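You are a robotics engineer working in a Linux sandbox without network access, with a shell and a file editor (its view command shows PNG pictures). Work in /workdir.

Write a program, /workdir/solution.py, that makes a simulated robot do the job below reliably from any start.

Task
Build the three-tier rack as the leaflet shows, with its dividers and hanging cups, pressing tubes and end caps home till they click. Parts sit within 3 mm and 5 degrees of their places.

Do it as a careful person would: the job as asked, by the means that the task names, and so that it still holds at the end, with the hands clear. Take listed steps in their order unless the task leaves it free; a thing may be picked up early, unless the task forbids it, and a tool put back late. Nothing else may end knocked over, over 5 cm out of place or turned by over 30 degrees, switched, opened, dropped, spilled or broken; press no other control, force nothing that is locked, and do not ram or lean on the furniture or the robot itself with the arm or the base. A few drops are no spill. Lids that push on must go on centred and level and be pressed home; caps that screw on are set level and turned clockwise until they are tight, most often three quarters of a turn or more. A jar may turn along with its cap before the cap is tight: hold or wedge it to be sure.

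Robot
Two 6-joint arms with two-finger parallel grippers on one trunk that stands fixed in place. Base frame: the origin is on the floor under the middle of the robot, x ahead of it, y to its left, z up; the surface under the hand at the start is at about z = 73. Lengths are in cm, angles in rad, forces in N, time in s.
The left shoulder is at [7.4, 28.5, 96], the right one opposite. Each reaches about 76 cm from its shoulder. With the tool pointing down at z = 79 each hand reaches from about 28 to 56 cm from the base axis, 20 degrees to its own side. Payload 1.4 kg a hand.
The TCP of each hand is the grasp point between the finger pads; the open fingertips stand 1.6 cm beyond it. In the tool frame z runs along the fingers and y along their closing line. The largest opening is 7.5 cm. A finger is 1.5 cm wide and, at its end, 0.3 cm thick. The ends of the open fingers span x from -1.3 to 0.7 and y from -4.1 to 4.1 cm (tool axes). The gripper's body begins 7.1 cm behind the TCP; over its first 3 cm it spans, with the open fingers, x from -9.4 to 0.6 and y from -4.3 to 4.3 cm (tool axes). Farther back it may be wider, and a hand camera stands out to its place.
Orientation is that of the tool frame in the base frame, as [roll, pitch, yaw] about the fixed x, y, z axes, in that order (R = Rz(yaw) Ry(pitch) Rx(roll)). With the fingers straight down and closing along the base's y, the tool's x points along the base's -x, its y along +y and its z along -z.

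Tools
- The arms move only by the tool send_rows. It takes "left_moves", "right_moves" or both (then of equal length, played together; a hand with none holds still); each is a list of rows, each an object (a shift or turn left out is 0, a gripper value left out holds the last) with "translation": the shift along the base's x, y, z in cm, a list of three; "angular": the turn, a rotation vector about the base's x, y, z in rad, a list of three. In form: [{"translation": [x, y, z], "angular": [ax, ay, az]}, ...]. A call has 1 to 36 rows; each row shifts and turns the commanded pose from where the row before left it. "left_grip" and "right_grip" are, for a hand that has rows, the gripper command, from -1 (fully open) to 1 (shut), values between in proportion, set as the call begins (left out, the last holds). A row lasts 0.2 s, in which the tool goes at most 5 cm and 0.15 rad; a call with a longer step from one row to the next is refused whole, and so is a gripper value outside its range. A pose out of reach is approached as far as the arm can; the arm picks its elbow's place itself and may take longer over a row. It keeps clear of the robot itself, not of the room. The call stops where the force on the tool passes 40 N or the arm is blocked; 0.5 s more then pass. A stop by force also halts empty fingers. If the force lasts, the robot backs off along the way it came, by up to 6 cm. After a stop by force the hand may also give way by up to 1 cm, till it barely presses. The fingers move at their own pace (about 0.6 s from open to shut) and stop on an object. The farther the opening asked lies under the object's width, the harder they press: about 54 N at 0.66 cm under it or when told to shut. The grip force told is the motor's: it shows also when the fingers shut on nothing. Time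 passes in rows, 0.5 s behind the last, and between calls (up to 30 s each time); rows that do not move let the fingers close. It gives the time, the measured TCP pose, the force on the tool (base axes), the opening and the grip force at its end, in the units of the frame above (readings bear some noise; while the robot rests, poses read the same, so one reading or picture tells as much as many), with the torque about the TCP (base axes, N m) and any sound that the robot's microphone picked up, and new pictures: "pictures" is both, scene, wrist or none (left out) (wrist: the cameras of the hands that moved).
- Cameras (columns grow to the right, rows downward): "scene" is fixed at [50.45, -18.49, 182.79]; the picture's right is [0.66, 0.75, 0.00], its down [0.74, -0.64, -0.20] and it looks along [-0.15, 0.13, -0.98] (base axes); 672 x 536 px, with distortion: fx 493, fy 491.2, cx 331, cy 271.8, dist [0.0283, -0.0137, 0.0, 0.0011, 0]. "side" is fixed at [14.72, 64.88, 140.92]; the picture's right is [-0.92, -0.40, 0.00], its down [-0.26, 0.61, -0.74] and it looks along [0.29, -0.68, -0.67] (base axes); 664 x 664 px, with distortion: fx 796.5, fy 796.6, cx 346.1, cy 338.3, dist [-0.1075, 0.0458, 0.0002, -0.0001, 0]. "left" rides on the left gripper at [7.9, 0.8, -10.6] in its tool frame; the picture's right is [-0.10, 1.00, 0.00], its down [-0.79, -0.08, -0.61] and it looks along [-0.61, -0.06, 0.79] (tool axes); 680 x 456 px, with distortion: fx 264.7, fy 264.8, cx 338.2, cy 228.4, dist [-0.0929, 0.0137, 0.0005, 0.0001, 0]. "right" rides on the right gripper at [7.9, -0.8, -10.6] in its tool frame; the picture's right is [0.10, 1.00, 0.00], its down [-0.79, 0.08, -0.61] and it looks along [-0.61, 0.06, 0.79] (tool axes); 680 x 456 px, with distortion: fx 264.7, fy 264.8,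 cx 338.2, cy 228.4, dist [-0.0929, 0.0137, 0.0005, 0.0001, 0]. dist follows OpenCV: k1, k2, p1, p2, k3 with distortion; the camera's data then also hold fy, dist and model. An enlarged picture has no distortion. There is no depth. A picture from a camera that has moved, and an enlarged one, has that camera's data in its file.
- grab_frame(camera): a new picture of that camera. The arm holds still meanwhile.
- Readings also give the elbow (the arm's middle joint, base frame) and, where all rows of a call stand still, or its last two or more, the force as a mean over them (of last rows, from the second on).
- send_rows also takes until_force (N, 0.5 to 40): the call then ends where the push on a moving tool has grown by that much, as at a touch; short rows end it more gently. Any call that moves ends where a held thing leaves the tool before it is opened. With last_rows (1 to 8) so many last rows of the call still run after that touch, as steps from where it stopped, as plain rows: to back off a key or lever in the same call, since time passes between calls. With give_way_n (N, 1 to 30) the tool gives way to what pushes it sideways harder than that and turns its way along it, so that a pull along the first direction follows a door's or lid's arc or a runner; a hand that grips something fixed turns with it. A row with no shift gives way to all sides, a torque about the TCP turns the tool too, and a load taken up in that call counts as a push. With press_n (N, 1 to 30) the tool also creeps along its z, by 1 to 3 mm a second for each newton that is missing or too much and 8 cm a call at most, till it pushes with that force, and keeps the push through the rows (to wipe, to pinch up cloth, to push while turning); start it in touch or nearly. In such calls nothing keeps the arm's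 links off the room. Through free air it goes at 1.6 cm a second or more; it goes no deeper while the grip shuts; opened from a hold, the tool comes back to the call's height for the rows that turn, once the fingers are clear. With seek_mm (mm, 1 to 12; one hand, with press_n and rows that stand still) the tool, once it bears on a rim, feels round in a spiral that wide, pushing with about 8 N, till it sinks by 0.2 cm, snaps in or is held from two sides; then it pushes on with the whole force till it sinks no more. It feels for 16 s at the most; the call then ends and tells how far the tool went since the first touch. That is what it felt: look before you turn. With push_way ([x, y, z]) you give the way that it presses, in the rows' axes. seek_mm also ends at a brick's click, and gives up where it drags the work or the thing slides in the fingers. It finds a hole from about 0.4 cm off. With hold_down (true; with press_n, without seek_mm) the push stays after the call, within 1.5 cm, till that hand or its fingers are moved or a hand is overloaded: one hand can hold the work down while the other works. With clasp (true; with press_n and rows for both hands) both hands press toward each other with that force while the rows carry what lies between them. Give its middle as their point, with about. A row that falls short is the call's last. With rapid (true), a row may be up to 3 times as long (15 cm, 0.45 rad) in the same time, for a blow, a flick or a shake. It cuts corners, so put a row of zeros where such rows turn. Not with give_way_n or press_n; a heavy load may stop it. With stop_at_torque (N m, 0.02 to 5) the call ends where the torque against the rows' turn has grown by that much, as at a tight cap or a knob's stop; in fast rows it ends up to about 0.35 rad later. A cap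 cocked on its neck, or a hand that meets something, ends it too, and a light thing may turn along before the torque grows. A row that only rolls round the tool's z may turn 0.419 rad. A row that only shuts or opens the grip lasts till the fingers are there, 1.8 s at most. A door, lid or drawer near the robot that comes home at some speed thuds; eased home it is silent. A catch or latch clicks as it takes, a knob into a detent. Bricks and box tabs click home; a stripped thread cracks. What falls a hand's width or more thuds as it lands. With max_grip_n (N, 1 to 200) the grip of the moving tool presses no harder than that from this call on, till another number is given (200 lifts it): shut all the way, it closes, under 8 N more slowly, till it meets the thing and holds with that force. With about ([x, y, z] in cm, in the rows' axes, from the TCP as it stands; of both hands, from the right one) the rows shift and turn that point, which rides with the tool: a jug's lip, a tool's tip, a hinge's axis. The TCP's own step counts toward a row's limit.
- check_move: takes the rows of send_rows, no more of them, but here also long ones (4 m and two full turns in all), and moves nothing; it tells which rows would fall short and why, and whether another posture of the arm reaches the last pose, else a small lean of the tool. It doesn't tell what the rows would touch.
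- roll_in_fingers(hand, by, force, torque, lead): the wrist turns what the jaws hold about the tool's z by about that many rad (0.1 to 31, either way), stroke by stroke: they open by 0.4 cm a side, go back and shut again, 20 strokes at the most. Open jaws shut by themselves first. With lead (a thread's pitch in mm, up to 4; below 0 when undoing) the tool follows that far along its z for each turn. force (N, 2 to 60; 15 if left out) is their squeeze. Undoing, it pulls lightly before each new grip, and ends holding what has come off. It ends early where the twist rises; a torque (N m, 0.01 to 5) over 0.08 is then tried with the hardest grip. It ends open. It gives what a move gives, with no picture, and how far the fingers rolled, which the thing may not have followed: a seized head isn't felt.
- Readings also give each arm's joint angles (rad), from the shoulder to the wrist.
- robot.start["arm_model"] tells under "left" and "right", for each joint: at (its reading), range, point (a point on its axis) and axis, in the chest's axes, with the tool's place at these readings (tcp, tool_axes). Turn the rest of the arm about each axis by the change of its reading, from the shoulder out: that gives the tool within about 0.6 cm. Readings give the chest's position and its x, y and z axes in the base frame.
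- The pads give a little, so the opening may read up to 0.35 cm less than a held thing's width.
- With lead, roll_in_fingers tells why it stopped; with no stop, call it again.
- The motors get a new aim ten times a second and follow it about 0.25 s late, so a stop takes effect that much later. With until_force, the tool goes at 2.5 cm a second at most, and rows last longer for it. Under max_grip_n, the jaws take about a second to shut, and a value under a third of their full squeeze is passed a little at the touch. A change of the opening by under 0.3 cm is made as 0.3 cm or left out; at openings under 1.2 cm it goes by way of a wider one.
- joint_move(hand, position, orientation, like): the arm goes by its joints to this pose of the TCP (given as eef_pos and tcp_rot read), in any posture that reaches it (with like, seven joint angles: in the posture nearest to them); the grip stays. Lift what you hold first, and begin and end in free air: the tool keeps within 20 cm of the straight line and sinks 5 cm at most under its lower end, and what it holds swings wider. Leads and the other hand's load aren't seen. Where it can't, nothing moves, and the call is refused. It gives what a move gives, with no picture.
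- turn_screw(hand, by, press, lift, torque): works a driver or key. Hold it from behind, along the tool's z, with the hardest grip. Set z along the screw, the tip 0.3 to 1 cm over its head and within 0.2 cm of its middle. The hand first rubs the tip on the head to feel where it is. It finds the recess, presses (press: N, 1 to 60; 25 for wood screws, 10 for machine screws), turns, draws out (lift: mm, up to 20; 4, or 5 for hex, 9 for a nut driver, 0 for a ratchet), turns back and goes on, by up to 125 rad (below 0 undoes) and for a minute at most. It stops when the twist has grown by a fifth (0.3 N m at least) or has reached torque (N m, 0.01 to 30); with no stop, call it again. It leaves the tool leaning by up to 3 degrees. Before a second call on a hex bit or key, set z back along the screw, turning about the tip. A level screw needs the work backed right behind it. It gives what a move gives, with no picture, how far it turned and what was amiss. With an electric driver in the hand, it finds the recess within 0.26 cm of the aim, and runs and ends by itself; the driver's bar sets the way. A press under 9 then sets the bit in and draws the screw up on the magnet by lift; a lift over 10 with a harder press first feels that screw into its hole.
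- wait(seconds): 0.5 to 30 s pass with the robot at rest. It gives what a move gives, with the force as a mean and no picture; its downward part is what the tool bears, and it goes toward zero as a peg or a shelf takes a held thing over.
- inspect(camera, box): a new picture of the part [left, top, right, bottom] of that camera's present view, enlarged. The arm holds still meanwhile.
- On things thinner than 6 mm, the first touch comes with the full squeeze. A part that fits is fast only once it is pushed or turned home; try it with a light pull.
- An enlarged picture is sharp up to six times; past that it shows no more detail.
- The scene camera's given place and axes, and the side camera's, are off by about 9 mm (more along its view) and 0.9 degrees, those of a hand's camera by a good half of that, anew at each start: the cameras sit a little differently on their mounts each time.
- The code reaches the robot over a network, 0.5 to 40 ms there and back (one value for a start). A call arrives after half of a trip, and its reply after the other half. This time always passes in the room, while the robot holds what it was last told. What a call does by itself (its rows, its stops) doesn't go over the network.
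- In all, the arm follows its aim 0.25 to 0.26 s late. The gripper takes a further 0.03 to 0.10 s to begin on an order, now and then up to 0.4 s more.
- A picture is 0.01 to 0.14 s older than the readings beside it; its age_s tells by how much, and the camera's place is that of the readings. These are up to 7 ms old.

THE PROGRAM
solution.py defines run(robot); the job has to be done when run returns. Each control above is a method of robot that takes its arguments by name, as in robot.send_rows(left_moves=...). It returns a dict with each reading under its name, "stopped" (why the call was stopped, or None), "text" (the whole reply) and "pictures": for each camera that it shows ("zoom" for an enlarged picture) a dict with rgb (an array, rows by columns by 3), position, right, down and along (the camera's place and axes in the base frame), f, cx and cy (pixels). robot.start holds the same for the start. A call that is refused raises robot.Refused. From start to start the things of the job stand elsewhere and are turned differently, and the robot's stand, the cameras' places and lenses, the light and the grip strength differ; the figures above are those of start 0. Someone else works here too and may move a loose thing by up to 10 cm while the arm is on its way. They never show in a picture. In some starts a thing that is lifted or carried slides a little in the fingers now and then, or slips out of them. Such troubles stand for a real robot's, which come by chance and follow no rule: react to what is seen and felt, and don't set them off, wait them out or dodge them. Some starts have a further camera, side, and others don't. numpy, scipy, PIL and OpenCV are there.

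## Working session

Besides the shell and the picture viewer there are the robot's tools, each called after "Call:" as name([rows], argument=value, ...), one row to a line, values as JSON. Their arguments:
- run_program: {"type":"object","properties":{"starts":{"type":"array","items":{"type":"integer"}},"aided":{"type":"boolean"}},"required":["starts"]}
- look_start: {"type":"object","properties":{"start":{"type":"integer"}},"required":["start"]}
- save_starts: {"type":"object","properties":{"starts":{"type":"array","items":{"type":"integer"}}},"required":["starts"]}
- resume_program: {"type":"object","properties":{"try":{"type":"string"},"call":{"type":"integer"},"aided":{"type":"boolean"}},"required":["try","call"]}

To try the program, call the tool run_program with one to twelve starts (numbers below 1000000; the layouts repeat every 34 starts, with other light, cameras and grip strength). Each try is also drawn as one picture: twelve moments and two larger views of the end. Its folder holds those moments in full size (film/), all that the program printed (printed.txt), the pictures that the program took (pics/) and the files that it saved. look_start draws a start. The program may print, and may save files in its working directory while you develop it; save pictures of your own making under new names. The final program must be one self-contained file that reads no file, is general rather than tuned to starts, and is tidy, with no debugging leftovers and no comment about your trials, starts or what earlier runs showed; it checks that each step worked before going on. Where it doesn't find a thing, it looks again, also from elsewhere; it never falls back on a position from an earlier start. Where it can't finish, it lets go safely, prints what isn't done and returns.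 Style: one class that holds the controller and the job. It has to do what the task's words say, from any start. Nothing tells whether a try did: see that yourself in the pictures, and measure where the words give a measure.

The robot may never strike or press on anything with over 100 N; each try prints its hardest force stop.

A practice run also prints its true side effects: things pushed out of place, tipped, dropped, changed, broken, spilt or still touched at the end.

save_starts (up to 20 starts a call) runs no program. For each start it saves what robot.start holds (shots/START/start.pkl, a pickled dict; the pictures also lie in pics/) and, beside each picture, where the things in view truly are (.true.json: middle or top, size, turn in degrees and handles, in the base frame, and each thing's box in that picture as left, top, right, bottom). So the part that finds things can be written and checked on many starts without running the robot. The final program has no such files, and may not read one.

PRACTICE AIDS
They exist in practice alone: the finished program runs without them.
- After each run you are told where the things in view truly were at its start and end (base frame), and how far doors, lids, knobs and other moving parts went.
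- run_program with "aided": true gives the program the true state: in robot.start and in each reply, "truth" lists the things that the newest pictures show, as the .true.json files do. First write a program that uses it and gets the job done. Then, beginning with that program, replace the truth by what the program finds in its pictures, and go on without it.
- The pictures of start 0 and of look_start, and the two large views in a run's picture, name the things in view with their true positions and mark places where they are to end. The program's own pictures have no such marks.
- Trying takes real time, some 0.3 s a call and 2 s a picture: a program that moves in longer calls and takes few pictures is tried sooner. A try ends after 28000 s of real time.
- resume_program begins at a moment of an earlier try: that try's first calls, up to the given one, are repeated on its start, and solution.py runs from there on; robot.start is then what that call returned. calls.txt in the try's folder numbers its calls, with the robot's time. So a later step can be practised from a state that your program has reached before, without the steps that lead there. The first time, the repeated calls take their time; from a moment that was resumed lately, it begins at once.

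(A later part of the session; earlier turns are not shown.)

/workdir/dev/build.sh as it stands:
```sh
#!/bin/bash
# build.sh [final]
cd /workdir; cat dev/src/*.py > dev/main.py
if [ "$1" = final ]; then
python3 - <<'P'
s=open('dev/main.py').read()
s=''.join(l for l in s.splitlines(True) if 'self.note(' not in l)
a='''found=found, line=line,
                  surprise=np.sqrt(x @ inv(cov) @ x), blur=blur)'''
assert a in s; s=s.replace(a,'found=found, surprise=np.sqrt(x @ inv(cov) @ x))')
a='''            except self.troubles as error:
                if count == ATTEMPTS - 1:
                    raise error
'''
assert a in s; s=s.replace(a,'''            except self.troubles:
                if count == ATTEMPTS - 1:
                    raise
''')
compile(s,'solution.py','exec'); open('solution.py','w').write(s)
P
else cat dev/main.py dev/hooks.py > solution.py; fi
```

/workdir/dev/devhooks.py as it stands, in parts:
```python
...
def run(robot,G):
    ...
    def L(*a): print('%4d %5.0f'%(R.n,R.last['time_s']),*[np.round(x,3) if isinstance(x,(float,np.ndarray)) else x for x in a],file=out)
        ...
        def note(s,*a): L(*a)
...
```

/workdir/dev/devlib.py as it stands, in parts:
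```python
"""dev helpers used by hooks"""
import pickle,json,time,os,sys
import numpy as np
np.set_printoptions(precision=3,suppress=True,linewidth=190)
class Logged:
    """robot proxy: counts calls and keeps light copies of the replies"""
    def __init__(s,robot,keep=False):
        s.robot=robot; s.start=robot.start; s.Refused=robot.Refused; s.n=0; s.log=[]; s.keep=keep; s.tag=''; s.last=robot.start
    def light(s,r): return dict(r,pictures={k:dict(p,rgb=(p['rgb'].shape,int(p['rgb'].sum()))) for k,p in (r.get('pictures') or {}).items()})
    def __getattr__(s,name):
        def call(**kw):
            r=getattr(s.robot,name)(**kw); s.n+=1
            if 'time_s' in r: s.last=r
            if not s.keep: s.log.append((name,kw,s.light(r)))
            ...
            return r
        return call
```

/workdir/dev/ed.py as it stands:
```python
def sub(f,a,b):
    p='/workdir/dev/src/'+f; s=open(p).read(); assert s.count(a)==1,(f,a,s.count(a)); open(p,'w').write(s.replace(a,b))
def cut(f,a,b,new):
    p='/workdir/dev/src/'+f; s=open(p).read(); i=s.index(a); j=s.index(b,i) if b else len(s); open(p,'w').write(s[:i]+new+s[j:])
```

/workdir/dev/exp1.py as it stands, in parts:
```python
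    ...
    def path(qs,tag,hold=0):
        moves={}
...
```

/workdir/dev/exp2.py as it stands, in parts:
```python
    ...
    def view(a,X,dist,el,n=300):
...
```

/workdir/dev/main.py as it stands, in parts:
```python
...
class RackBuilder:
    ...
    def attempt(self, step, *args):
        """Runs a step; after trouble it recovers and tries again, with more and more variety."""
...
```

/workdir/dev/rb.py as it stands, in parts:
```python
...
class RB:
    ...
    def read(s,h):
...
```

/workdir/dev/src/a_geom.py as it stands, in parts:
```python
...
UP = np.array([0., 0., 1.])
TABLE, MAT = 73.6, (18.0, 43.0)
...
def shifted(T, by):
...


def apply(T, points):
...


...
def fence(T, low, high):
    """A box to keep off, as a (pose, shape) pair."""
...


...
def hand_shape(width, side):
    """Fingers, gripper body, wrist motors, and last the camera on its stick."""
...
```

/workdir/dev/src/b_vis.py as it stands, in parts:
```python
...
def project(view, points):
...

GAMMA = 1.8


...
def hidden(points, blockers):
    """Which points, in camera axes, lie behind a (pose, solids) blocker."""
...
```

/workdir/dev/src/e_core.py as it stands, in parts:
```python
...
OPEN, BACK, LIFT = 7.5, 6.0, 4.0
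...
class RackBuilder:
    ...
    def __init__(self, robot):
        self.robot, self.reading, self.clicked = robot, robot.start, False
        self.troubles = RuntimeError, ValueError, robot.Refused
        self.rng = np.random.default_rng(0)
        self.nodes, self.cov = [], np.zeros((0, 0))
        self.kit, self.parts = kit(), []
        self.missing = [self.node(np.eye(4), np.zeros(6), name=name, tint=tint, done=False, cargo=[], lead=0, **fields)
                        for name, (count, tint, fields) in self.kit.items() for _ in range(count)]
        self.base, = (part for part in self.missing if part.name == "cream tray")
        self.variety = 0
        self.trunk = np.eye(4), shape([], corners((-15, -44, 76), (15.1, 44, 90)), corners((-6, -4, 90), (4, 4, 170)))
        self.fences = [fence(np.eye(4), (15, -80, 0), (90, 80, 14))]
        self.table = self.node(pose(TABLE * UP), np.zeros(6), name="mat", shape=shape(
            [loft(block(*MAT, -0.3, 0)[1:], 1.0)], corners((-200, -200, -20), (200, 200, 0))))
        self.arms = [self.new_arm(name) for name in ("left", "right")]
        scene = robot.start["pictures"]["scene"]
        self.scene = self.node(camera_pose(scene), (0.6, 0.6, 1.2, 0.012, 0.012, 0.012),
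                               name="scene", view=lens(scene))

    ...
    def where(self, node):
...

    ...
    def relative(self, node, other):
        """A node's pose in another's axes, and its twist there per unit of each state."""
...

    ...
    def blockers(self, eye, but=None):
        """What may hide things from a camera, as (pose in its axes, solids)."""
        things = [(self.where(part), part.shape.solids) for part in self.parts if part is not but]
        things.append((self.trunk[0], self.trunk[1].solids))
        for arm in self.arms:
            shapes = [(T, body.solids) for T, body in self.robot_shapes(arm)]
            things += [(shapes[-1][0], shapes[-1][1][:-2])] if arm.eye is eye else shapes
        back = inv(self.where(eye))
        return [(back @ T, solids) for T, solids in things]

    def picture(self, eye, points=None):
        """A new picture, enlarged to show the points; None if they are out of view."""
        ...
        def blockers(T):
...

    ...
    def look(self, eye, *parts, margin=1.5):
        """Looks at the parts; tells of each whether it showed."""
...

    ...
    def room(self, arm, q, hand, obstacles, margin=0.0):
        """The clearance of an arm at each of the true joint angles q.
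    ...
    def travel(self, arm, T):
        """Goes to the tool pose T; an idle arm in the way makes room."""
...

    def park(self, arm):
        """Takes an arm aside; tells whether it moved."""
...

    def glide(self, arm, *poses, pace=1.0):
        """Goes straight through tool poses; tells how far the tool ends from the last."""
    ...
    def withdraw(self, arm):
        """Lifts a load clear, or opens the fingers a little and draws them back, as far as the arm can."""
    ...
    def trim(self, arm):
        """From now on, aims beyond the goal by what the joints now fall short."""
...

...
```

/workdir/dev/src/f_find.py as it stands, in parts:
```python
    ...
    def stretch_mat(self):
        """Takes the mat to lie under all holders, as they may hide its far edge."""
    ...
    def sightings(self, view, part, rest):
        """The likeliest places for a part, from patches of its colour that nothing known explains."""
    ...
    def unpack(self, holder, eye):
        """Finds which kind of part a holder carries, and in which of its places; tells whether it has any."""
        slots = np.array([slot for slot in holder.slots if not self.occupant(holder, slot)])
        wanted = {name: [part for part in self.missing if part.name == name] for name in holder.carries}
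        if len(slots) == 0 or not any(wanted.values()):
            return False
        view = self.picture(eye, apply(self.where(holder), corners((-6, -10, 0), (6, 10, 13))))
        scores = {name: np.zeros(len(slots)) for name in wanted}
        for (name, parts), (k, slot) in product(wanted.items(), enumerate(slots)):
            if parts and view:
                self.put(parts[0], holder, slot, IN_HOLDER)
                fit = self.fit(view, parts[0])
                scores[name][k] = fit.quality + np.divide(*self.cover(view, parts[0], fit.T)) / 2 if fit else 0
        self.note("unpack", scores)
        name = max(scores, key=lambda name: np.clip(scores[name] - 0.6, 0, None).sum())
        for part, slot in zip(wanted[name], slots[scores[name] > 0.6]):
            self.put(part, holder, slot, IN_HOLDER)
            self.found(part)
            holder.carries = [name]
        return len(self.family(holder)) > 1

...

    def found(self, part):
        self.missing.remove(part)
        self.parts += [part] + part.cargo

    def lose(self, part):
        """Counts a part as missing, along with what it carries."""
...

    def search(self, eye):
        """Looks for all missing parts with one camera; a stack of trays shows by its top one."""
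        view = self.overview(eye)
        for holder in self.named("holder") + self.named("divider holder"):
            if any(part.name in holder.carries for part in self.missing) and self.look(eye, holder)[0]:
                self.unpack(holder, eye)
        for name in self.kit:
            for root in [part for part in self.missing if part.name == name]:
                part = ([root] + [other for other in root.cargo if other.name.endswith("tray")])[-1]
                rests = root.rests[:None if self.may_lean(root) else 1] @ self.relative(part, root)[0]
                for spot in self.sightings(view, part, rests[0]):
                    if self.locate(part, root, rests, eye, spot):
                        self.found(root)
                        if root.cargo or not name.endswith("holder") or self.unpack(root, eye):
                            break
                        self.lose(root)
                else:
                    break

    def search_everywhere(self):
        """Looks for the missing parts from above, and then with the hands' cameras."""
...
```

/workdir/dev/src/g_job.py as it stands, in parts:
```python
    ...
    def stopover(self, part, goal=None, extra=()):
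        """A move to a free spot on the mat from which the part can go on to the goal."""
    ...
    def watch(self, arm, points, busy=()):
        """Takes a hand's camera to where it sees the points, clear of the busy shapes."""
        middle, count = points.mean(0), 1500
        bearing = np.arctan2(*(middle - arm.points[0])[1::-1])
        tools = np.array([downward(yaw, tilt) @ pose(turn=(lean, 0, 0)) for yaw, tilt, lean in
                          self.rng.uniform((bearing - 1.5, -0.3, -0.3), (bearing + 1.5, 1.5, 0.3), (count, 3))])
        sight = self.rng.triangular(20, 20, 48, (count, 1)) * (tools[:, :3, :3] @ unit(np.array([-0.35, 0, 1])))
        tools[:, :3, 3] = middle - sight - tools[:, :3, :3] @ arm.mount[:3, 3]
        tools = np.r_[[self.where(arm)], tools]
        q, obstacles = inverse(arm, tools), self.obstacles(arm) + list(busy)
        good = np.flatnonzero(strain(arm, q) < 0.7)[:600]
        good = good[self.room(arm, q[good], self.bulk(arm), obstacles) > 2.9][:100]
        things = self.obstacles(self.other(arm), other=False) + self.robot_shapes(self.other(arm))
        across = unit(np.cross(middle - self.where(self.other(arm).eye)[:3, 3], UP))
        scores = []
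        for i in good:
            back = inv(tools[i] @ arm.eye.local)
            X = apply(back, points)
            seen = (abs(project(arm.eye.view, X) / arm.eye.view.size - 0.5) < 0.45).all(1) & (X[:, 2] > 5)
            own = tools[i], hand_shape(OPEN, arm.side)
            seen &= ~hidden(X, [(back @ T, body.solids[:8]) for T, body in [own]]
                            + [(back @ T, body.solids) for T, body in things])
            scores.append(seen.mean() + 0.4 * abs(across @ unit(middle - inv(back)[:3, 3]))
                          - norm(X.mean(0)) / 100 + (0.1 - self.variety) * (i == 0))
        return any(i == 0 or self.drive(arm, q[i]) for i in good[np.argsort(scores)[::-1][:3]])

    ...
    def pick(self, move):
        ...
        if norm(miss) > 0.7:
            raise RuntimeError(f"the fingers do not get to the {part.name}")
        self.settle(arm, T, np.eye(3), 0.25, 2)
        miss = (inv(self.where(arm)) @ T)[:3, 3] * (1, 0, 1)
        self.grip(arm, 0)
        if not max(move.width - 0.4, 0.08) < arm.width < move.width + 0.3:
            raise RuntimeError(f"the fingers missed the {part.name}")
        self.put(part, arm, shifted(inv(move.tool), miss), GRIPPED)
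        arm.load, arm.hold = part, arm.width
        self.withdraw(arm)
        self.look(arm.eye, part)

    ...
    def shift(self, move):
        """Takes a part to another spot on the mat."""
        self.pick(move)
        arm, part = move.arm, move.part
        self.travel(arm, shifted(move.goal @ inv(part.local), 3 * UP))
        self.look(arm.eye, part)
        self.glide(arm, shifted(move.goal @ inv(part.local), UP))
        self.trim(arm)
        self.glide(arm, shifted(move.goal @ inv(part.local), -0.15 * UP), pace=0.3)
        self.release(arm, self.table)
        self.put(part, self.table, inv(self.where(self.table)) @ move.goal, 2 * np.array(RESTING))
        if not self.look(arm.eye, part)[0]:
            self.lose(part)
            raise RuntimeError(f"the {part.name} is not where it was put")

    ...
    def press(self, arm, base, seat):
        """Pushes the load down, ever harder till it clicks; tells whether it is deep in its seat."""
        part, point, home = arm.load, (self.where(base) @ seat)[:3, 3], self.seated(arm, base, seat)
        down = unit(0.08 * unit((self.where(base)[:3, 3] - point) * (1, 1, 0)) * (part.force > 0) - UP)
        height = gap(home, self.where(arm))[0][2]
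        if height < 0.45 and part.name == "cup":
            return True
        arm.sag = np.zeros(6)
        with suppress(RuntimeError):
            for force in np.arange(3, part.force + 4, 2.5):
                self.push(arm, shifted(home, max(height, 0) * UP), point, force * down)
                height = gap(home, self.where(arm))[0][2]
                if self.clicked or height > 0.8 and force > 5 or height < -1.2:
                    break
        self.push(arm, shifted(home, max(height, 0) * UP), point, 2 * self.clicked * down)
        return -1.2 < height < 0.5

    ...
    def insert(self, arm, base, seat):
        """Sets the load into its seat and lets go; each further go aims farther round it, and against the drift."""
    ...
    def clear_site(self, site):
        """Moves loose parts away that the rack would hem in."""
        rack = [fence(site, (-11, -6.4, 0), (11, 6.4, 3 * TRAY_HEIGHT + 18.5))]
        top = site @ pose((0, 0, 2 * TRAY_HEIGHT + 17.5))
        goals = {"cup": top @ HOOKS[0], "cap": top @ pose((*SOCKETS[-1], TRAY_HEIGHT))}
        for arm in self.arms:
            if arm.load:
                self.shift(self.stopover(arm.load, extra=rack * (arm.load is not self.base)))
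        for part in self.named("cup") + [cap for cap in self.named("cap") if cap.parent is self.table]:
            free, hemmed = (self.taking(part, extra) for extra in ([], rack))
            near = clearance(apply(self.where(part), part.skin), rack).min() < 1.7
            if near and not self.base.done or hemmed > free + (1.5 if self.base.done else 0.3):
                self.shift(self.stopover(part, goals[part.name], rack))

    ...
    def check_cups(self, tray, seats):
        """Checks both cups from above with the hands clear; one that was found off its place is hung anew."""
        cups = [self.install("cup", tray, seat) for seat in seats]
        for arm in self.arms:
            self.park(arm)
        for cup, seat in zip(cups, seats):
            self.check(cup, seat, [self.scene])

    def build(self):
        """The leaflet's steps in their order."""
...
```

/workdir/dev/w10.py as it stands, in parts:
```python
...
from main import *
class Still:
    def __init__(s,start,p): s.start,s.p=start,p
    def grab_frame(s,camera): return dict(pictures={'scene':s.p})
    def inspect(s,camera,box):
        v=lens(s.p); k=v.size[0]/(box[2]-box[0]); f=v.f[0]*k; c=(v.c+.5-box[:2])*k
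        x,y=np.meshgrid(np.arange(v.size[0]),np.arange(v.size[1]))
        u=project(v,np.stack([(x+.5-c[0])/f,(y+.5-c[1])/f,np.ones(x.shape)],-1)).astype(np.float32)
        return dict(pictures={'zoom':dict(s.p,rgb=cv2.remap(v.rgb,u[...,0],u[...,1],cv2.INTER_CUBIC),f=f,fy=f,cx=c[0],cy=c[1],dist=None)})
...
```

View /tmp/g.png

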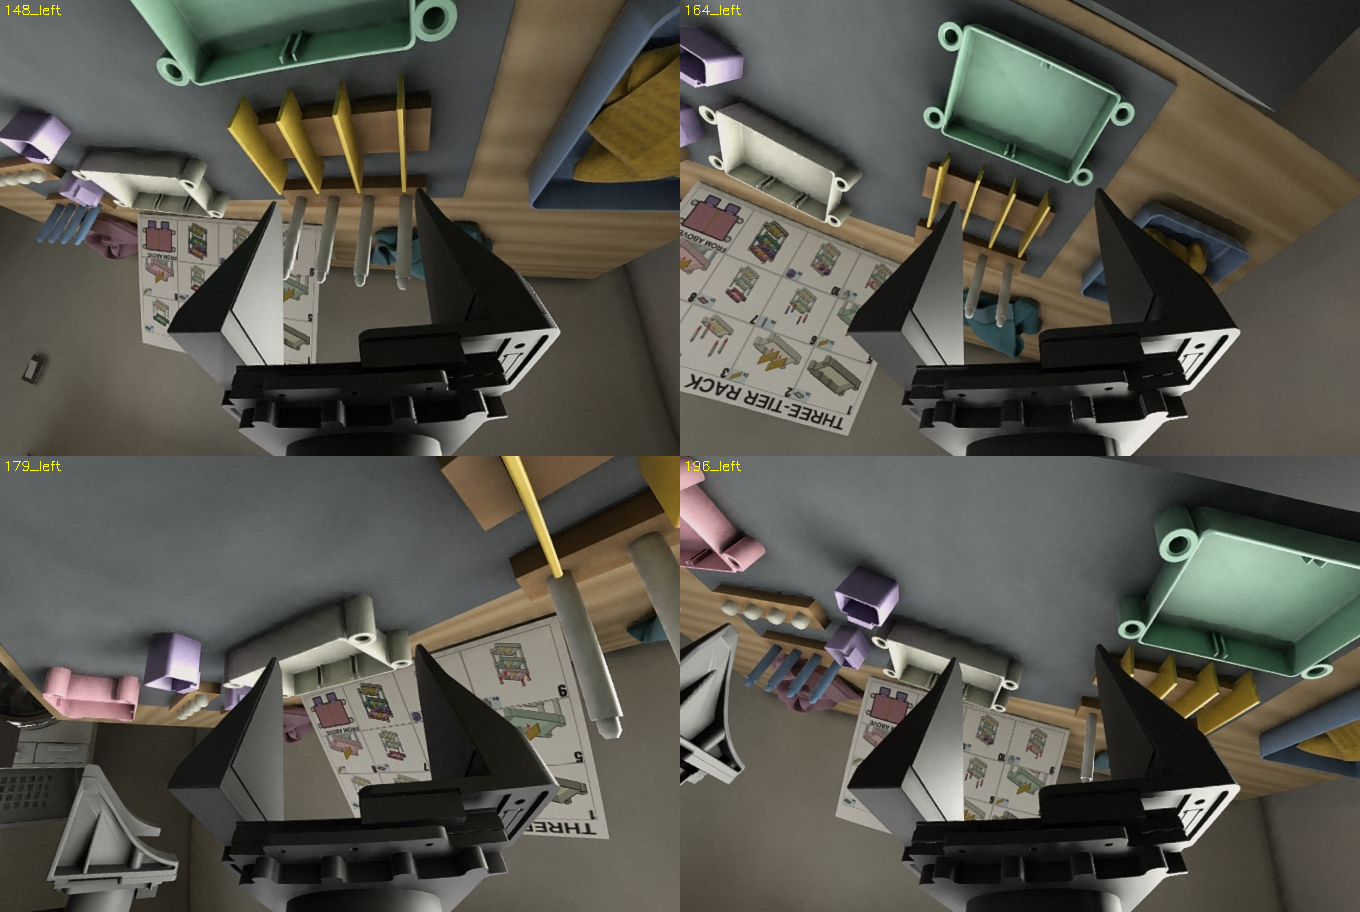

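```bash
cd /workdir && cat > /tmp/e1.py <<'P'
import sys; sys.path.insert(0,'/workdir/dev')
from ed import *
# A: the mast hides nothing
sub('e_core.py',"""        things.append((self.trunk[0], self.trunk[1].solids))
""","""        things.append((self.trunk[0], self.trunk[1].solids[:1]))
""")
sub('b_vis.py',"""GAMMA = 1.8
""",'''def framed(view, points):
    """Which camera points lie well inside the picture."""
    return (abs(project(view, points) / view.size - 0.5) < 0.45).all(-1) & (points[..., 2] > 5)


GAMMA = 1.8
''')
sub('g_job.py',"""            seen = (abs(project(arm.eye.view, X) / arm.eye.view.size - 0.5) < 0.45).all(1) & (X[:, 2] > 5)
            own = tools[i], hand_shape(OPEN, arm.side)
            seen &= ~hidden(X, [(back @ T, body.solids[:8]) for T, body in [own]]
                            + [(back @ T, body.solids) for T, body in things])
""","""            own = back @ tools[i], hand_shape(OPEN, arm.side).solids[:8]
            seen = framed(arm.eye.view, X) & ~hidden(X, [own] + [(back @ T, body.solids) for T, body in things])
""")
# B, D: review
sub('f_find.py',"""    def search(self, eye):
""",'''    def in_sight(self, eye, part):
        """Whether most of a part should show to a camera."""
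        X = apply(self.relative(part, eye)[0], part.skin)
        return (framed(eye.view, X) & ~hidden(X, self.blockers(eye, part))).mean() > 0.7

    def review(self, *eyes):
        """Counts loose parts as missing that should show and do not; tells whether there were any."""
        count = len(self.missing)
        for part in [p for p in self.parts if p.parent is self.table and not p.done and "holder" not in p.name]:
            seeing = [eye for eye in eyes if self.in_sight(eye, part)]
            if seeing and not any(self.look(eye, part)[0] for eye in seeing):
                self.note("GONE", part.name, [eye.name for eye in seeing])
                self.lose(part)
        return len(self.missing) > count

    def search(self, eye):
''')
sub('f_find.py',"""            self.park(arm)
        self.search_everywhere()
        self.stretch_mat()
""","""            self.park(arm)
        self.review(self.scene)
        self.search_everywhere()
        self.stretch_mat()
""")
sub('g_job.py',"""                with suppress(RuntimeError):
                    self.shift(self.stopover(arm.load))
        self.search_everywhere()
""","""                with suppress(RuntimeError):
                    self.shift(self.stopover(arm.load))
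        self.review(self.scene, *(arm.eye for arm in self.arms))
        self.search_everywhere()
""")
# C: careful setting down
sub('g_job.py',"""        self.travel(arm, shifted(move.goal @ inv(part.local), 3 * UP))
        self.look(arm.eye, part)
        self.glide(arm, shifted(move.goal @ inv(part.local), UP))
        self.trim(arm)
""","""        self.travel(arm, shifted(move.goal @ inv(part.local), BACK * UP))
        self.look(arm.eye, part)
        if self.review(self.scene, arm.eye):
            raise RuntimeError("something has been moved")
        if self.glide(arm, shifted(move.goal @ inv(part.local), UP), pace=0.7)[2] > 0.9:
            self.withdraw(arm)
            raise RuntimeError(f"something is in the {part.name}'s way")
        self.trim(arm)
""")
sub('g_job.py','''        """Moves loose parts away that the rack would hem in."""''','''        """Moves loose parts away that the rack would hem in, and sets up a fallen cup while there is room."""''')
sub('g_job.py',"""            if near and not self.base.done or hemmed > free + (1.5 if self.base.done else 0.3):
""","""            fallen = part.name == "cup" and self.where(part)[2, 2] < 0.9 and free < np.inf
            if fallen or near and not self.base.done or hemmed > free + (1.5 if self.base.done else 0.3):
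""")
# E, F: search
sub('f_find.py','''        """Looks for all missing parts with one camera; a stack of trays shows by its top one."""
''','''        """Looks for all missing parts with one camera; a stack of trays shows by its top one.

        A hand's camera also tries the places that looked likely from above.
        """
''')
sub('f_find.py',"""        for name in self.kit:
            for root in [part for part in self.missing if part.name == name]:
""","""        for name in self.kit:
            if any(name in holder.carries for holder in self.missing if "holder" in holder.name):
                continue
            for root in [part for part in self.missing if part.name == name]:
""")
sub('f_find.py',"""                for spot in self.sightings(view, part, rests[0]):
""","""                spots = list(self.sightings(view, part, rests[0]))
                if eye is self.scene:
                    self.hints[name] = spots[:3]
                else:
                    back = inv(self.where(eye))
                    spots = [spot for spot in self.hints[name] if framed(view, apply(back, spot))] + spots
                for spot in spots:
""")
sub('e_core.py',"""        self.variety = 0
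""","""        self.variety, self.hints = 0, {name: [] for name in self.kit}
""")
sub('g_job.py','''        """Takes a hand's camera to where it sees the points, clear of the busy shapes."""
        middle, count = points.mean(0), 1500
''','''        """Takes a hand's camera to where it sees the points, clear of busy shapes and of any holder not yet found."""
        middle, count = points.mean(0), 1500
        if any("holder" in part.name for part in self.missing):
            busy = [*busy, fence(self.where(self.table), (-MAT[0], -MAT[1], 0), (*MAT, 12))]
''')
P
python3 /tmp/e1.py && dev/build.sh && cat dev/dry.sh && sed -n 1,200p dev/hooks.py | head -70 && grep -n "def fence" -A6 dev/src/*.py && grep -n "def skin" -A12 dev/src/a_geom.py
```

```text
#!/bin/bash
# dry.sh N.. : kinematic dry runs, two at a time
cd /workdir; printf '%s\n' "$@" | xargs -P2 -I{} sh -c 'echo {} $(python3 dev/fake.py {} | sed "s/Not in place.*//; s/cpu.*//") picks $(grep -c PICK /tmp/fake_start{}/log.txt) trouble $(grep -c TROUBLE /tmp/fake_start{}/log.txt)' | sort -n | tr '\n' ';'


import sys; sys.path.insert(0,'/workdir/dev')
from devlib import *
import devhooks
def run(robot): devhooks.run(robot,globals())
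dev/src/a_geom.py:144:def fence(T, low, high):
dev/src/a_geom.py-145-    """A box to keep off, as a (pose, shape) pair."""
dev/src/a_geom.py-146-    return T, shape([], corners(low, high))
dev/src/a_geom.py-147-
dev/src/a_geom.py-148-
dev/src/a_geom.py-149-def block(a, b, low, high, centre=(0, 0)):
dev/src/a_geom.py-150-    square = np.array([(1, 1), (-1, 1), (-1, -1), (1, -1)])
126:def skin(points, pitch):
127-    """Points about a pitch apart all over the convex hull of points."""
128-    cloud = [points]
129-    for triangle in points[ConvexHull(points).simplices]:
130-        n = int(2 * norm(triangle - np.roll(triangle, 1, 0), axis=1).max() / pitch) + 1
131-        cloud.append(np.array([(i, j, n - i - j) for i in range(n + 1) for j in range(n + 1 - i)]) @ triangle / n)
132-    cloud = np.vstack(cloud)
133-    return cloud[np.unique((cloud / pitch).round(), axis=0, return_index=True)[1]]
134-
135-
136-def shape(edges, *bodies):
137-    """Edges to be fitted, and convex bodies that hide and obstruct."""
138-    points = np.vstack(bodies)
```

```bash
cd /workdir && cat > /tmp/e2.py <<'P'
import sys; sys.path.insert(0,'/workdir/dev')
from ed import *
sub('f_find.py','''        """Counts loose parts as missing that should show and do not; tells whether there were any."""
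''','''        """Counts loose parts as missing that should show and do not; tells whether there were any.

        Something unknown may stand before the scene camera, so it only misses what it has found itself.
        """
''')
sub('f_find.py',"""            if seeing and not any(self.look(eye, part)[0] for eye in seeing):
""","""            judges = [eye for eye in seeing if eye is not self.scene or eye is part.finder]
            if judges and not any(self.look(eye, part)[0] for eye in seeing):
""")
sub('f_find.py',"""                        self.found(root)
""","""                        self.found(root, eye)
""")
sub('f_find.py',"""            self.found(part)
""","""            self.found(part, eye)
""")
sub('f_find.py',"""    def found(self, part):
""","""    def found(self, part, eye):
        part.finder = eye
""")
sub('g_job.py',"""        arm.load, arm.hold = part, arm.width
""","""        arm.load, arm.hold, part.finder = part, arm.width, None
""")
P
python3 /tmp/e2.py && dev/build.sh && cat dev/fake.py && cat dev/devhooks.py
```

```text
"""kinematic fake robot for dry runs: python dev/fake.py START"""
import sys,pickle,os,time; sys.path.insert(0,'/workdir'); import solution as S, numpy as np
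from scipy.spatial.transform import Rotation
class Fake:
    class Refused(Exception): pass
    def __init__(s,n):
        s.start=pickle.load(open(f'/workdir/shots/{n}/start.pkl','rb')); s.A={h:S.arm_model(s.start,h) for h in('left','right')}
        s.T={h:S.forward(a,np.array(s.start[h+'_joint angles'])[S.JOINTS]) for h,a in s.A.items()}; s.w=dict(left=7.5,right=7.5); s.t=0
        s.M={h:np.linalg.inv(s.T[h])@S.camera_pose(s.start['pictures'][h]) for h in s.A}
    def rep(s):
        r=dict(s.start,stopped=None,pictures={},time_s=s.t,text='')
        for h,a in s.A.items(): r[h+'_joint angles']=np.insert(S.inverse(a,s.T[h]),2,0); r[h+'_width']=s.w[h]; r[h+'_eef_pos']=s.T[h][:3,3]
        return r
    def send_rows(s,**kw):
        for h in s.A:
            rows=kw.get(h+'_moves',[]); assert len(rows)<=36; s.t+=.2*len(rows)+.25
            for r in rows:
                d=np.array(r['translation']); w=np.array(r.get('angular',[0,0,0]),float); assert np.linalg.norm(d)<=5 and np.linalg.norm(w)<=.15,(d,w)
                s.T[h][:3,3]+=d; s.T[h][:3,:3]=Rotation.from_rotvec(w).as_matrix()@s.T[h][:3,:3]
            if h+'_grip' in kw: s.w[h]=3.75*(1-kw[h+'_grip'])
        return s.rep()
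    def check_move(s,**kw): return dict(text='every row is in reach')
    def wait(s,seconds): s.t+=seconds; return s.rep()
    def grab_frame(s,camera,box=None):
        p=dict(s.start['pictures'][camera]); s.t+=1
        if camera in s.A:
            C=s.T[camera]@s.M[camera]; p.update(position=C[:3,3],right=C[:3,0],down=C[:3,1],along=C[:3,2])
        return dict(stopped=None,text='',pictures={camera:p})
    inspect=grab_frame
if __name__=='__main__':
    n=int(sys.argv[1]); os.makedirs(f'/tmp/fake_start{n}',exist_ok=True); os.chdir(f'/tmp/fake_start{n}'); t=time.time(); F=Fake(n); S.run(F); print('cpu',time.time()-t,'sim',F.t)
"""dev: logging subclass and truth-based start"""
import os,json,time,pickle,traceback,numpy as np,cv2
from devlib import Logged
def run(robot,G):
    globals().update({k:v for k,v in G.items() if not k.startswith('__') and k!='run'})
    R=Logged(robot); out=open('log.txt','w',buffering=1); FAKE=type(robot).__name__=='Fake'; os.makedirs('ov',exist_ok=True)
    def L(*a): print('%4d %5.0f'%(R.n,R.last['time_s']),*[np.round(x,3) if isinstance(x,(float,np.ndarray)) else x for x in a],file=out)
    class Dev(RackBuilder):
        def note(s,*a): L(*a)
        def fit(s,view,part,*a,**k):
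            f=super().fit(view,part,*a,**k)
            if f is None: L('   fit',view.eye.name,part.name,None); return f
            x=twist(inv(s.relative(part,view.eye)[0])@f.T)
            L('   fit'+'W'*bool(a),view.eye.name,part.name,'n',len(f.found),'q %.2f s %.1f blur %.1f'%(f.quality,f.surprise,f.blur),x)
            if not hasattr(view,'ov'): view.ov=(255*(view.rgb[...,::-1]/255.)**.75).astype(np.uint8)
            for p,ok in zip(project(view,apply(f.T,f.line.points)),f.found): cv2.circle(view.ov,tuple(np.round(p*8).astype(int)),6,(0,255,0) if ok else (0,0,255),-1,cv2.LINE_AA,3)
            cv2.imwrite('ov/%04d.jpg'%R.n,view.ov,[1,80]); return f
        def look(s,eye,*parts,**k):
            return [True]*len(parts) if FAKE else super().look(eye,*parts,**k)
        def glide(s,arm,*p,**k):
            m=super().glide(arm,*p,**k); L('  glide',arm.name,'miss',m,'F',np.round(s.reading[arm.name+'_wrist_force']),'dq',np.round(1e3*(arm.aim-arm.q))); return m
        def push(s,arm,T,point,force):
            super().push(arm,T,point,force); r=s.reading
            L('  push',norm(force),'at',gap(T,s.where(arm))[0],'z',s.where(arm)[2,3],'F',np.round(r[arm.name+'_wrist_force']),{k:r[k] for k in r if k not in robot.start and 'mean' not in k and 'allow' not in k})
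        def grip(s,arm,w):
            super().grip(arm,w)
            if FAKE and w==0: robot.w[arm.name]=arm.width=s.want
            L('  grip',arm.name,w,'->',arm.width,s.reading[arm.name+'_gripper_force'])
        def pick(s,m):
            T=s.where(m.part)@m.start; s.want=m.width; L('PICK',m.part.name,m.arm.name,T[:3,3],'z',T[:3,2],'strain',float(strain(m.arm,inverse(m.arm,T))),'cost',m.cost,'w',m.width,'to',twist(m.goal)); super().pick(m)
        def insert(s,arm,base,seat):
            T=s.where(base)@seat@inv(arm.load.local); L('INSERT',arm.load.name,arm.name,T[:3,3],'z',T[:3,2],'strain',float(strain(arm,inverse(arm,T)))); super().insert(arm,base,seat)
        def send(s,arm,*a,**k):
            try: super().send(arm,*a,**k)
            finally:
                t=s.reading['text']
                for l in t.split('\n'):
                    if l and l.split(':')[0] not in robot.start and 'mean' not in l and 'allow' not in l.split(':')[0]: L('  TEXT',l[:200])
        def route(s,arm,goal):
            r=super().route(arm,goal)
            if r is None:
                ends=np.array([arm.q+arm.bias,goal]); ob=s.obstacles(arm); names=[p.name for p in s.parts+[s.table] if p.parent is not arm]+['trunk']+['fence']*len(s.fences)+['arm']*4
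                rs=np.array([s.room(arm,ends,s.bulk(arm),[o]) for o in ob]); L('  NOROUTE',arm.name,[(names[i],round(float(rs[i,k]),2)) for k,i in enumerate(rs.argmin(0))],ends[0].round(1),ends[1].round(1),strain(arm,ends))
            return r
        def shows_seated(s,*a): return FAKE or super().shows_seated(*a)
        def go_home(s,*a):
            r=super().go_home(*a); s.clicked|=FAKE; return True if FAKE else r
        def survey(s):
            if not FAKE:
                super().survey(); L('SURVEY missing',[p.name for p in s.missing]); pickle.dump([(p.name,s.where(p),p.parent and p.parent.name) for p in s.parts+[s.table]],open('survey.pkl','wb')); return
            n=int(os.getcwd().split('start')[-1].split('_')[0]); rng=np.random.default_rng(n); n%=34
            for a in s.arms[::-1]: s.park(a)
            things=json.load(open(f'/workdir/shots/{n}/pics/000_scene.true.json'))['things']
            w=np.array([t['centre'] for t in things if 'white' in t['name']]); yaw=[t['yaw'] for t in things if 'white' in t['name']][0]
            W=pose((*w.mean(0)[:2],TABLE),(np.radians(yaw+90))*UP); s.put(s.table,None,W@pose((-14,-28,0)),np.zeros(6))
            s.fences=[fence(pose((MAT[0]+.5,0,0),(0,30*DEG,0)),(0,-70,0),(20,70,31)),fence(np.eye(4),(-16,MAT[1]+4,0),(34,90,10))]
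            def new(name,parent,T):
                p=[p for p in s.missing if p.name==name][0]; s.put(p,parent,inv(s.where(parent))@T,IN_HOLDER); s.found(p); return p
            for t in things:
                k=t['name'].split(); name=k[0]+' tray' if k[1]=='rack' else 'cup' if k[-1]=='cup' else None
                if name: new(name,s.table,pose((*t['centre'][:2],TABLE),np.radians(t['yaw'])*UP)@pose(-s.kit[name][2]['shape'].centre*(1,1,0)))
            for name,h,off in (('divider','divider holder',(-10.5,0,0)),('white tube','holder',(0,0,0)),('blue tube','holder',(0,-58,0)),('cap','holder',(-10.5,-58,0))):
                H=new(h,s.table,W@pose(off))
                for k,slot in enumerate(H.slots):
                    while name=='cap' and k in(0,3):
                        T=s.where(H)@pose((rng.uniform(-5,5),np.sign(k-1)*rng.uniform(9,14),0),rng.uniform(0,7)*UP)@s.kit[name][2]['rests'][0]
                        if clearance(apply(T,s.kit[name][2]['skin']),[(s.where(p),p.shape) for p in s.parts]).min()>.15: new(name,s.table,T); L('lying',twist(inv(s.where(H))@T)); break
                    else: new(name,H,s.where(H)@slot)
    MODE=open('/workdir/dev/mode.txt').read().split()
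    class Drop(Dev):
        def build(s):
            s.attempt(s.survey); rng=np.random.default_rng(int(os.getcwd().split('start')[-1].split('_')[0]))
            def state(p): return int(np.argmax([r[2,:3]@s.where(p)[2,:3] for r in p.rests]))
            def drop(p):
                m=s.stopover(p); s.pick(m); a=m.arm
                mid=s.where(s.table)[:3,3]; spots,c=s.spots(p,p.rests[0],()); c=c+norm((spots[:,:3,3]-mid)*(1,.2,0),axis=1)/6; goal=shifted(m.goal,(spots[c.argmin()]-m.goal)[:3,3]+rng.uniform(12,22)*UP)
                for _ in range(30):
                    T=goal@pose(turn=rng.normal(size=3)*.4)@inv(p.local)
                    if strain(a,inverse(a,T))<.8 and s.drive(a,inverse(a,T)): break
                a.load=None; s.lose(p); s.grip(a,OPEN); R.wait(seconds=2); L('DROPPED',s.where(p)[:3,3])
            def right(p):
                if p in s.missing: raise RuntimeError('missing')
                L('STATE',state(p),s.where(p)[:3,3])
                for _ in range(4):
                    s.shift(s.stopover(p,pose((28,0,97),-np.pi/2*UP)))
                    if state(p)==0: L('RIGHTED'); return
                raise RuntimeError('not upright')
            cups=s.named(' '.join(MODE[1:]))
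            for p in cups+cups[:1]:
                s.attempt(drop,p); s.attempt(right,p)
    try: (Drop if MODE[0]=='drop' else Dev)(R).run()
    except Exception as e:
        L(traceback.format_exc()); print('ERR',str(e)[:100])
    L('cpu',time.process_time())
    if not FAKE: pickle.dump((R.light(robot.start),R.log),open('replies.pkl','wb'))
```

```bash
cd /workdir && sed -i 's/s.found(p); return p/s.found(p,s.scene); return p/' dev/devhooks.py && time python3 dev/w10.py runs/032_start212 runs/032_start215 && time dev/dry.sh 1 8 12 16
```

```text
Traceback (most recent call last):
  File "/workdir/dev/w10.py", line 40, in <module>
    test(int(a.split('start')[1]),R.start,r['pictures']['scene'],rd)
    ~~~~^^^^^^^^^^^^^^^^^^^^^^^^^^^^^^^^^^^^^^^^^^^^^^^^^^^^^^^^^^^^
  File "/workdir/dev/w10.py", line 14, in test
    b=RackBuilder(Still(start,p)); notes=[]; b.note=lambda *a:notes.append(a)
  File "/workdir/dev/main.py", line 754, in __init__
    self.troubles = RuntimeError, ValueError, robot.Refused
                                              ^^^^^^^^^^^^^
AttributeError: 'Still' object has no attribute 'Refused'

real	0m0.553s
user	0m0.620s
sys	0m0.044s
```

```bash
cd /workdir && sed -i 's/^class Still:/class Still:\n    class Refused(Exception): pass/' dev/w10.py && time python3 dev/w10.py runs/032_start212 runs/032_start215 && time dev/dry.sh 1 8 12 16
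```

```text
212 mat [-2.  0.] missing green trayx1 cupx1 holderx1 divider holderx1 dividerx4 blue tubex4 capx2 
215 mat [ 2. -2.] missing cupx1 holderx2 blue tubex4 white tubex4 
1 picks 24 trouble 0;8 picks 25 trouble 0;12 picks 24 trouble 0;16 picks 25 trouble 0;
real	0m19.954s
user	0m21.174s
sys	0m0.452s

real	0m55.038s
user	1m44.656s
sys	0m0.783s
```

```bash
cd /workdir && python3 - <<'P'
s=open('dev/devhooks.py').read()
s=s.replace("""    try: (Drop if MODE[0]=='drop' else Dev)(R).run()""","""    class Early(Dev):
        def build(s):
            s.attempt(s.survey); s.attempt(s.count_parts)
            if len(MODE)>1: s.attempt(s.lay_base); s.attempt(s.clear_site,s.where(s.base))
            L('EARLY done',[p.name for p in s.missing])
    try: dict(drop=Drop,early=Early,run=Dev)[MODE[0]](R).run()""")
open('dev/devhooks.py','w').write(s)
P
echo "early base" > dev/mode.txt
```

```text
(no output)
```

Call:
run_program(starts=[212,214,215,216,220])

```text
start 212: the program ran to its end; ended at 181 s after 159 calls; force stops 0; side effects: none; picture: runs/033_start212/film.png
truly, at the start (base frame, cm): cream rack tray middle [44.9, 4.9, 75.4], turned -90.0 degrees; green rack tray middle [30.1, 36.4, 75.4], turned 76.0 degrees; pink rack tray middle [30.3, -29.3, 75.4], turned 85.0 degrees; yellow tray divider middle [45.4, 40.8, 76.2], turned -90.0 degrees; yellow tray divider middle [45.4, 36.2, 76.2], turned -90.0 degrees; yellow tray divider middle [45.4, 31.6, 76.2], turned -90.0 degrees; yellow tray divider middle [45.4, 27.0, 76.2], turned -90.0 degrees; purple hanging cup middle [31.9, 13.8, 76.0], turned 75.0 degrees; purple hanging cup middle [25.3, -2.3, 76.0], turned -15.0 degrees; long white tube middle [55.9, 40.8, 80.2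], turned -90.0 degrees; long white tube middle [55.9, 36.2, 80.2], turned -90.0 degrees; long white tube middle [55.9, 31.6, 80.2], turned -90.0 degrees; long white tube middle [55.9, 27.0, 80.2], turned -90.0 degrees; short blue tube middle [55.9, -17.2, 79.0], turned -90.0 degrees; short blue tube middle [55.9, -21.8, 79.0], turned -90.0 degrees; short blue tube middle [55.9, -26.4, 79.0], turned -90.0 degrees
truly, at the end (base frame, cm): cream rack tray middle [34.3, -1.2, 75.4], turned -90.0 degrees; green rack tray middle [30.1, 36.4, 75.4], turned 76.0 degrees; pink rack tray middle [30.3, -29.3, 75.4], turned 85.0 degrees; yellow tray divider middle [45.4, 40.8, 76.2], turned -90.0 degrees; yellow tray divider middle [45.4, 36.2, 76.2], turned -90.0 degrees; yellow tray divider middle [45.4, 31.6, 76.2], turned -90.0 degrees; yellow tray divider middle [45.4, 27.0, 76.2], turned -90.0 degrees; purple hanging cup middle [37.7, 21.8, 76.0], turned -38.0 degrees; purple hanging cup middle [52.4, 19.4, 76.0], turned -25.0 degrees; long white tube middle [55.9, 40.8, 80.2], turned -90.0 degrees; long white tube middle [55.9, 36.2, 80.2], turned -90.0 degrees; long white tube middle [55.9, 31.6, 80.2], turned -90.0 degrees; long white tube middle [55.9, 27.0, 80.2], turned -90.0 degrees; short blue tube middle [55.9, -17.2, 79.0], turned -90.0 degrees; short blue tube middle [55.9, -21.8, 79.0], turned -90.0 degrees; short blue tube middle [55.9, -26.4, 79.0], turned -90.0 degrees

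start 214: the program ran to its end; ended at 144 s after 118 calls; force stops 0; side effects: none; picture: runs/033_start214/film.png
truly, at the start (base frame, cm): cream rack tray middle [51.9, 12.2, 75.4], turned 97.0 degrees; green rack tray middle [32.4, 37.5, 75.4], turned -90.0 degrees; pink rack tray middle [31.3, -26.4, 75.4], turned 80.0 degrees; yellow tray divider middle [46.4, 44.3, 76.2], turned -90.0 degrees; yellow tray divider middle [46.4, 39.7, 76.2], turned -90.0 degrees; yellow tray divider middle [46.4, 35.1, 76.2], turned -90.0 degrees; yellow tray divider middle [46.3, 30.5, 76.2], turned -90.0 degrees; purple hanging cup middle [30.1, 19.3, 76.0], turned 159.0 degrees; purple hanging cup middle [29.3, 10.0, 76.0], turned 123.0 degrees; long white tube middle [56.9, 44.2, 80.2], turned -90.0 degrees; long white tube middle [56.9, 39.6, 80.2], turned -90.0 degrees; long white tube middle [56.9, 35.0, 80.2], turned -90.0 degrees; long white tube middle [56.8, 30.4, 80.2], turned -90.0 degrees; short blue tube middle [56.5, -13.8, 79.0], turned -90.0 degrees; short blue tube middle [56.5, -18.4, 79.0], turned -90.0 degrees; short blue tube middle [56.4, -23.0, 79.0], turned -90.0 degrees
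truly, at the end (base frame, cm): cream rack tray middle [33.8, -0.2, 75.4], turned 91.0 degrees; green rack tray middle [32.4, 37.5, 75.4], turned -90.0 degrees; pink rack tray middle [31.3, -26.4, 75.4], turned 80.0 degrees; yellow tray divider middle [46.4, 44.3, 76.2], turned -90.0 degrees; yellow tray divider middle [46.4, 39.7, 76.2], turned -90.0 degrees; yellow tray divider middle [46.4, 35.1, 76.2], turned -90.0 degrees; yellow tray divider middle [46.3, 30.5, 76.2], turned -90.0 degrees; purple hanging cup middle [31.1, 16.8, 76.0], turned -82.0 degrees; purple hanging cup middle [39.0, 18.8, 76.0], turned -79.0 degrees; long white tube middle [56.9, 44.2, 80.2], turned -90.0 degrees; long white tube middle [56.9, 39.6, 80.2], turned -90.0 degrees; long white tube middle [56.9, 35.0, 80.2], turned -90.0 degrees; long white tube middle [56.8, 30.4, 80.2], turned -90.0 degrees; short blue tube middle [56.5, -13.8, 79.0], turned -90.0 degrees; short blue tube middle [56.5, -18.4, 79.0], turned -90.0 degrees; short blue tube middle [56.4, -23.0, 79.0], turned -90.0 degrees

start 215: the program ran to its end; ended at 141 s after 132 calls; force stops 0; side effects: none; picture: runs/033_start215/film.png
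truly, at the start (base frame, cm): cream rack tray middle [46.3, -1.5, 75.4], turned 78.0 degrees; green rack tray middle [26.5, 28.0, 75.4], turned -90.0 degrees; pink rack tray middle [26.8, -33.6, 75.4], turned -87.0 degrees; yellow tray divider middle [40.5, 34.9, 76.2], turned -90.0 degrees; yellow tray divider middle [40.5, 30.3, 76.2], turned -90.0 degrees; yellow tray divider middle [40.5, 25.7, 76.2], turned -90.0 degrees; yellow tray divider middle [40.5, 21.1, 76.2], turned -90.0 degrees; purple hanging cup middle [33.9, -8.7, 76.0], turned -109.0 degrees; purple hanging cup middle [45.2, -17.2, 76.0], turned 3.0 degrees; long white tube middle [51.0, 34.9, 80.2], turned -90.0 degrees; long white tube middle [51.0, 30.3, 80.2], turned -90.0 degrees; long white tube middle [51.0, 25.7, 80.2], turned -90.0 degrees; long white tube middle [51.0, 21.1, 80.2], turned -90.0 degrees; short blue tube middle [51.0, -23.1, 79.0], turned -90.0 degrees; short blue tube middle [51.0, -27.7, 79.0], turned -90.0 degrees; short blue tube middle [51.0, -32.3, 79.0], turned -90.0 degrees
truly, at the end (base frame, cm): cream rack tray middle [33.6, -0.4, 75.4], turned 91.0 degrees; green rack tray middle [26.5, 28.0, 75.4], turned -90.0 degrees; pink rack tray middle [26.8, -33.6, 75.4], turned -87.0 degrees; yellow tray divider middle [40.5, 34.9, 76.2], turned -90.0 degrees; yellow tray divider middle [40.5, 30.3, 76.2], turned -90.0 degrees; yellow tray divider middle [40.5, 25.7, 76.2], turned -90.0 degrees; yellow tray divider middle [40.5, 21.1, 76.2], turned -90.0 degrees; purple hanging cup middle [32.6, -17.4, 76.0], turned -89.0 degrees; purple hanging cup middle [26.2, -18.6, 76.0], turned -88.0 degrees; long white tube middle [51.0, 34.9, 80.2], turned -90.0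 degrees; long white tube middle [51.0, 30.3, 80.2], turned -90.0 degrees; long white tube middle [51.0, 25.7, 80.2], turned -90.0 degrees; long white tube middle [51.0, 21.1, 80.2], turned -90.0 degrees; short blue tube middle [51.0, -23.1, 79.0], turned -90.0 degrees; short blue tube middle [51.0, -27.7, 79.0], turned -90.0 degrees; short blue tube middle [51.0, -32.3, 79.0], turned -90.0 degrees

start 216: the program ran to its end; ended at 188 s after 142 calls; force stops 0; side effects: none; picture: runs/033_start216/film.png
truly, at the start (base frame, cm): cream rack tray middle [43.5, 2.6, 75.4], turned 141.0 degrees; green rack tray middle [26.5, 28.0, 75.4], turned -90.0 degrees; pink rack tray middle [26.3, -25.6, 75.4], turned 79.0 degrees; yellow tray divider middle [40.5, 34.9, 76.2], turned -90.0 degrees; yellow tray divider middle [40.5, 30.3, 76.2], turned -90.0 degrees; yellow tray divider middle [40.5, 25.7, 76.2], turned -90.0 degrees; yellow tray divider middle [40.5, 21.1, 76.2], turned -90.0 degrees; purple hanging cup middle [23.3, 10.9, 76.0], turned 109.0 degrees; purple hanging cup middle [27.0, -1.9, 76.0], turned 75.0 degrees; long white tube middle [51.0, 34.9, 80.2], turned -90.0 degrees; long white tube middle [51.0, 30.3, 80.2], turned -90.0 degrees; long white tube middle [51.0, 25.7, 80.2], turned -90.0 degrees; long white tube middle [51.0, 21.1, 80.2], turned -90.0 degrees; short blue tube middle [51.0, -23.1, 79.0], turned -90.0 degrees; short blue tube middle [51.0, -27.7, 79.0], turned -90.0 degrees; short blue tube middle [51.0, -32.3, 79.0], turned -90.0 degrees
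truly, at the end (base frame, cm): cream rack tray middle [33.7, -0.4, 75.4], turned 91.0 degrees; green rack tray middle [26.5, 28.0, 75.4], turned -90.0 degrees; pink rack tray middle [26.3, -25.6, 75.4], turned 79.0 degrees; yellow tray divider middle [40.5, 34.9, 76.2], turned -90.0 degrees; yellow tray divider middle [40.5, 30.3, 76.2], turned -90.0 degrees; yellow tray divider middle [40.5, 25.7, 76.2], turned -90.0 degrees; yellow tray divider middle [40.5, 21.1, 76.2], turned -90.0 degrees; purple hanging cup middle [48.0, -13.1, 76.0], turned -30.0 degrees; purple hanging cup middle [48.4, 13.1, 76.0], turned -48.0 degrees; long white tube middle [51.0, 34.9, 80.2], turned -90.0 degrees; long white tube middle [51.0, 30.3, 80.2], turned -90.0 degrees; long white tube middle [51.0, 25.7, 80.2], turned -90.0 degrees; long white tube middle [51.0, 21.1, 80.2], turned -90.0 degrees; short blue tube middle [51.0, -23.1, 79.0], turned -90.0 degrees; short blue tube middle [51.0, -27.7, 79.0], turned -90.0 degrees; short blue tube middle [51.0, -32.3, 79.0], turned -90.0 degrees

start 220: the program ran to its end; ended at 296 s after 239 calls; force stops 0; side effects: none; picture: runs/033_start220/film.png
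truly, at the start (base frame, cm): cream rack tray middle [54.0, 10.1, 75.4], turned 176.0 degrees; green rack tray middle [37.7, 29.0, 75.4], turned -90.0 degrees; pink rack tray middle [38.1, -29.0, 75.4], turned -90.0 degrees; yellow tray divider middle [51.6, 36.0, 76.2], turned -90.0 degrees; yellow tray divider middle [51.6, 31.4, 76.2], turned -90.0 degrees; yellow tray divider middle [51.7, 26.8, 76.2], turned -90.0 degrees; yellow tray divider middle [51.7, 22.2, 76.2], turned -90.0 degrees; purple hanging cup middle [37.2, 8.5, 76.0], turned 56.0 degrees; purple hanging cup middle [38.3, -9.6, 76.0], turned 5.0 degrees; long white tube middle [62.1, 36.1, 80.2], turned -90.0 degrees; long white tube middle [62.1, 31.5, 80.2], turned -90.0 degrees; long white tube middle [62.2, 26.9, 80.2], turned -90.0 degrees; long white tube middle [62.2, 22.3, 80.2], turned -90.0 degrees; short blue tube middle [62.5, -21.9, 79.0], turned -90.0 degrees; short blue tube middle [62.5, -26.5, 79.0], turned -90.0 degrees; short blue tube middle [62.6, -31.1, 79.0], turned -90.0 degrees
truly, at the end (base frame, cm): cream rack tray middle [37.5, -1.5, 75.4], turned -89.0 degrees; green rack tray middle [37.7, 29.0, 75.4], turned -90.0 degrees; pink rack tray middle [38.1, -29.0, 75.4], turned -90.0 degrees; yellow tray divider middle [51.6, 36.0, 76.2], turned -90.0 degrees; yellow tray divider middle [51.6, 31.4, 76.2], turned -90.0 degrees; yellow tray divider middle [51.7, 26.8, 76.2], turned -90.0 degrees; yellow tray divider middle [51.7, 22.2, 76.2], turned -90.0 degrees; purple hanging cup middle [51.1, -3.8, 76.0], turned -121.0 degrees; purple hanging cup middle [54.9, -14.1, 76.0], turned -96.0 degrees; long white tube middle [62.1, 36.1, 80.2], turned -90.0 degrees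; long white tube middle [62.1, 31.5, 80.2], turned -90.0 degrees; long white tube middle [62.2, 26.9, 80.2], turned -90.0 degrees; long white tube middle [62.2, 22.3, 80.2], turned -90.0 degrees; short blue tube middle [62.5, -21.9, 79.0], turned -90.0 degrees; short blue tube middle [62.6, -26.5, 79.0], turned -90.0 degrees; short blue tube middle [62.6, -31.1, 79.0], turned -90.0 degrees
Stopped, as something is in the cup's way. Not in place: green tray, pink tray, cup, cup, divider, divider, divider, divider, blue tube, blue tube, blue tube, blue tube, white tube, white tube, white tube, white tube, cap, cap, cap, cap.
```

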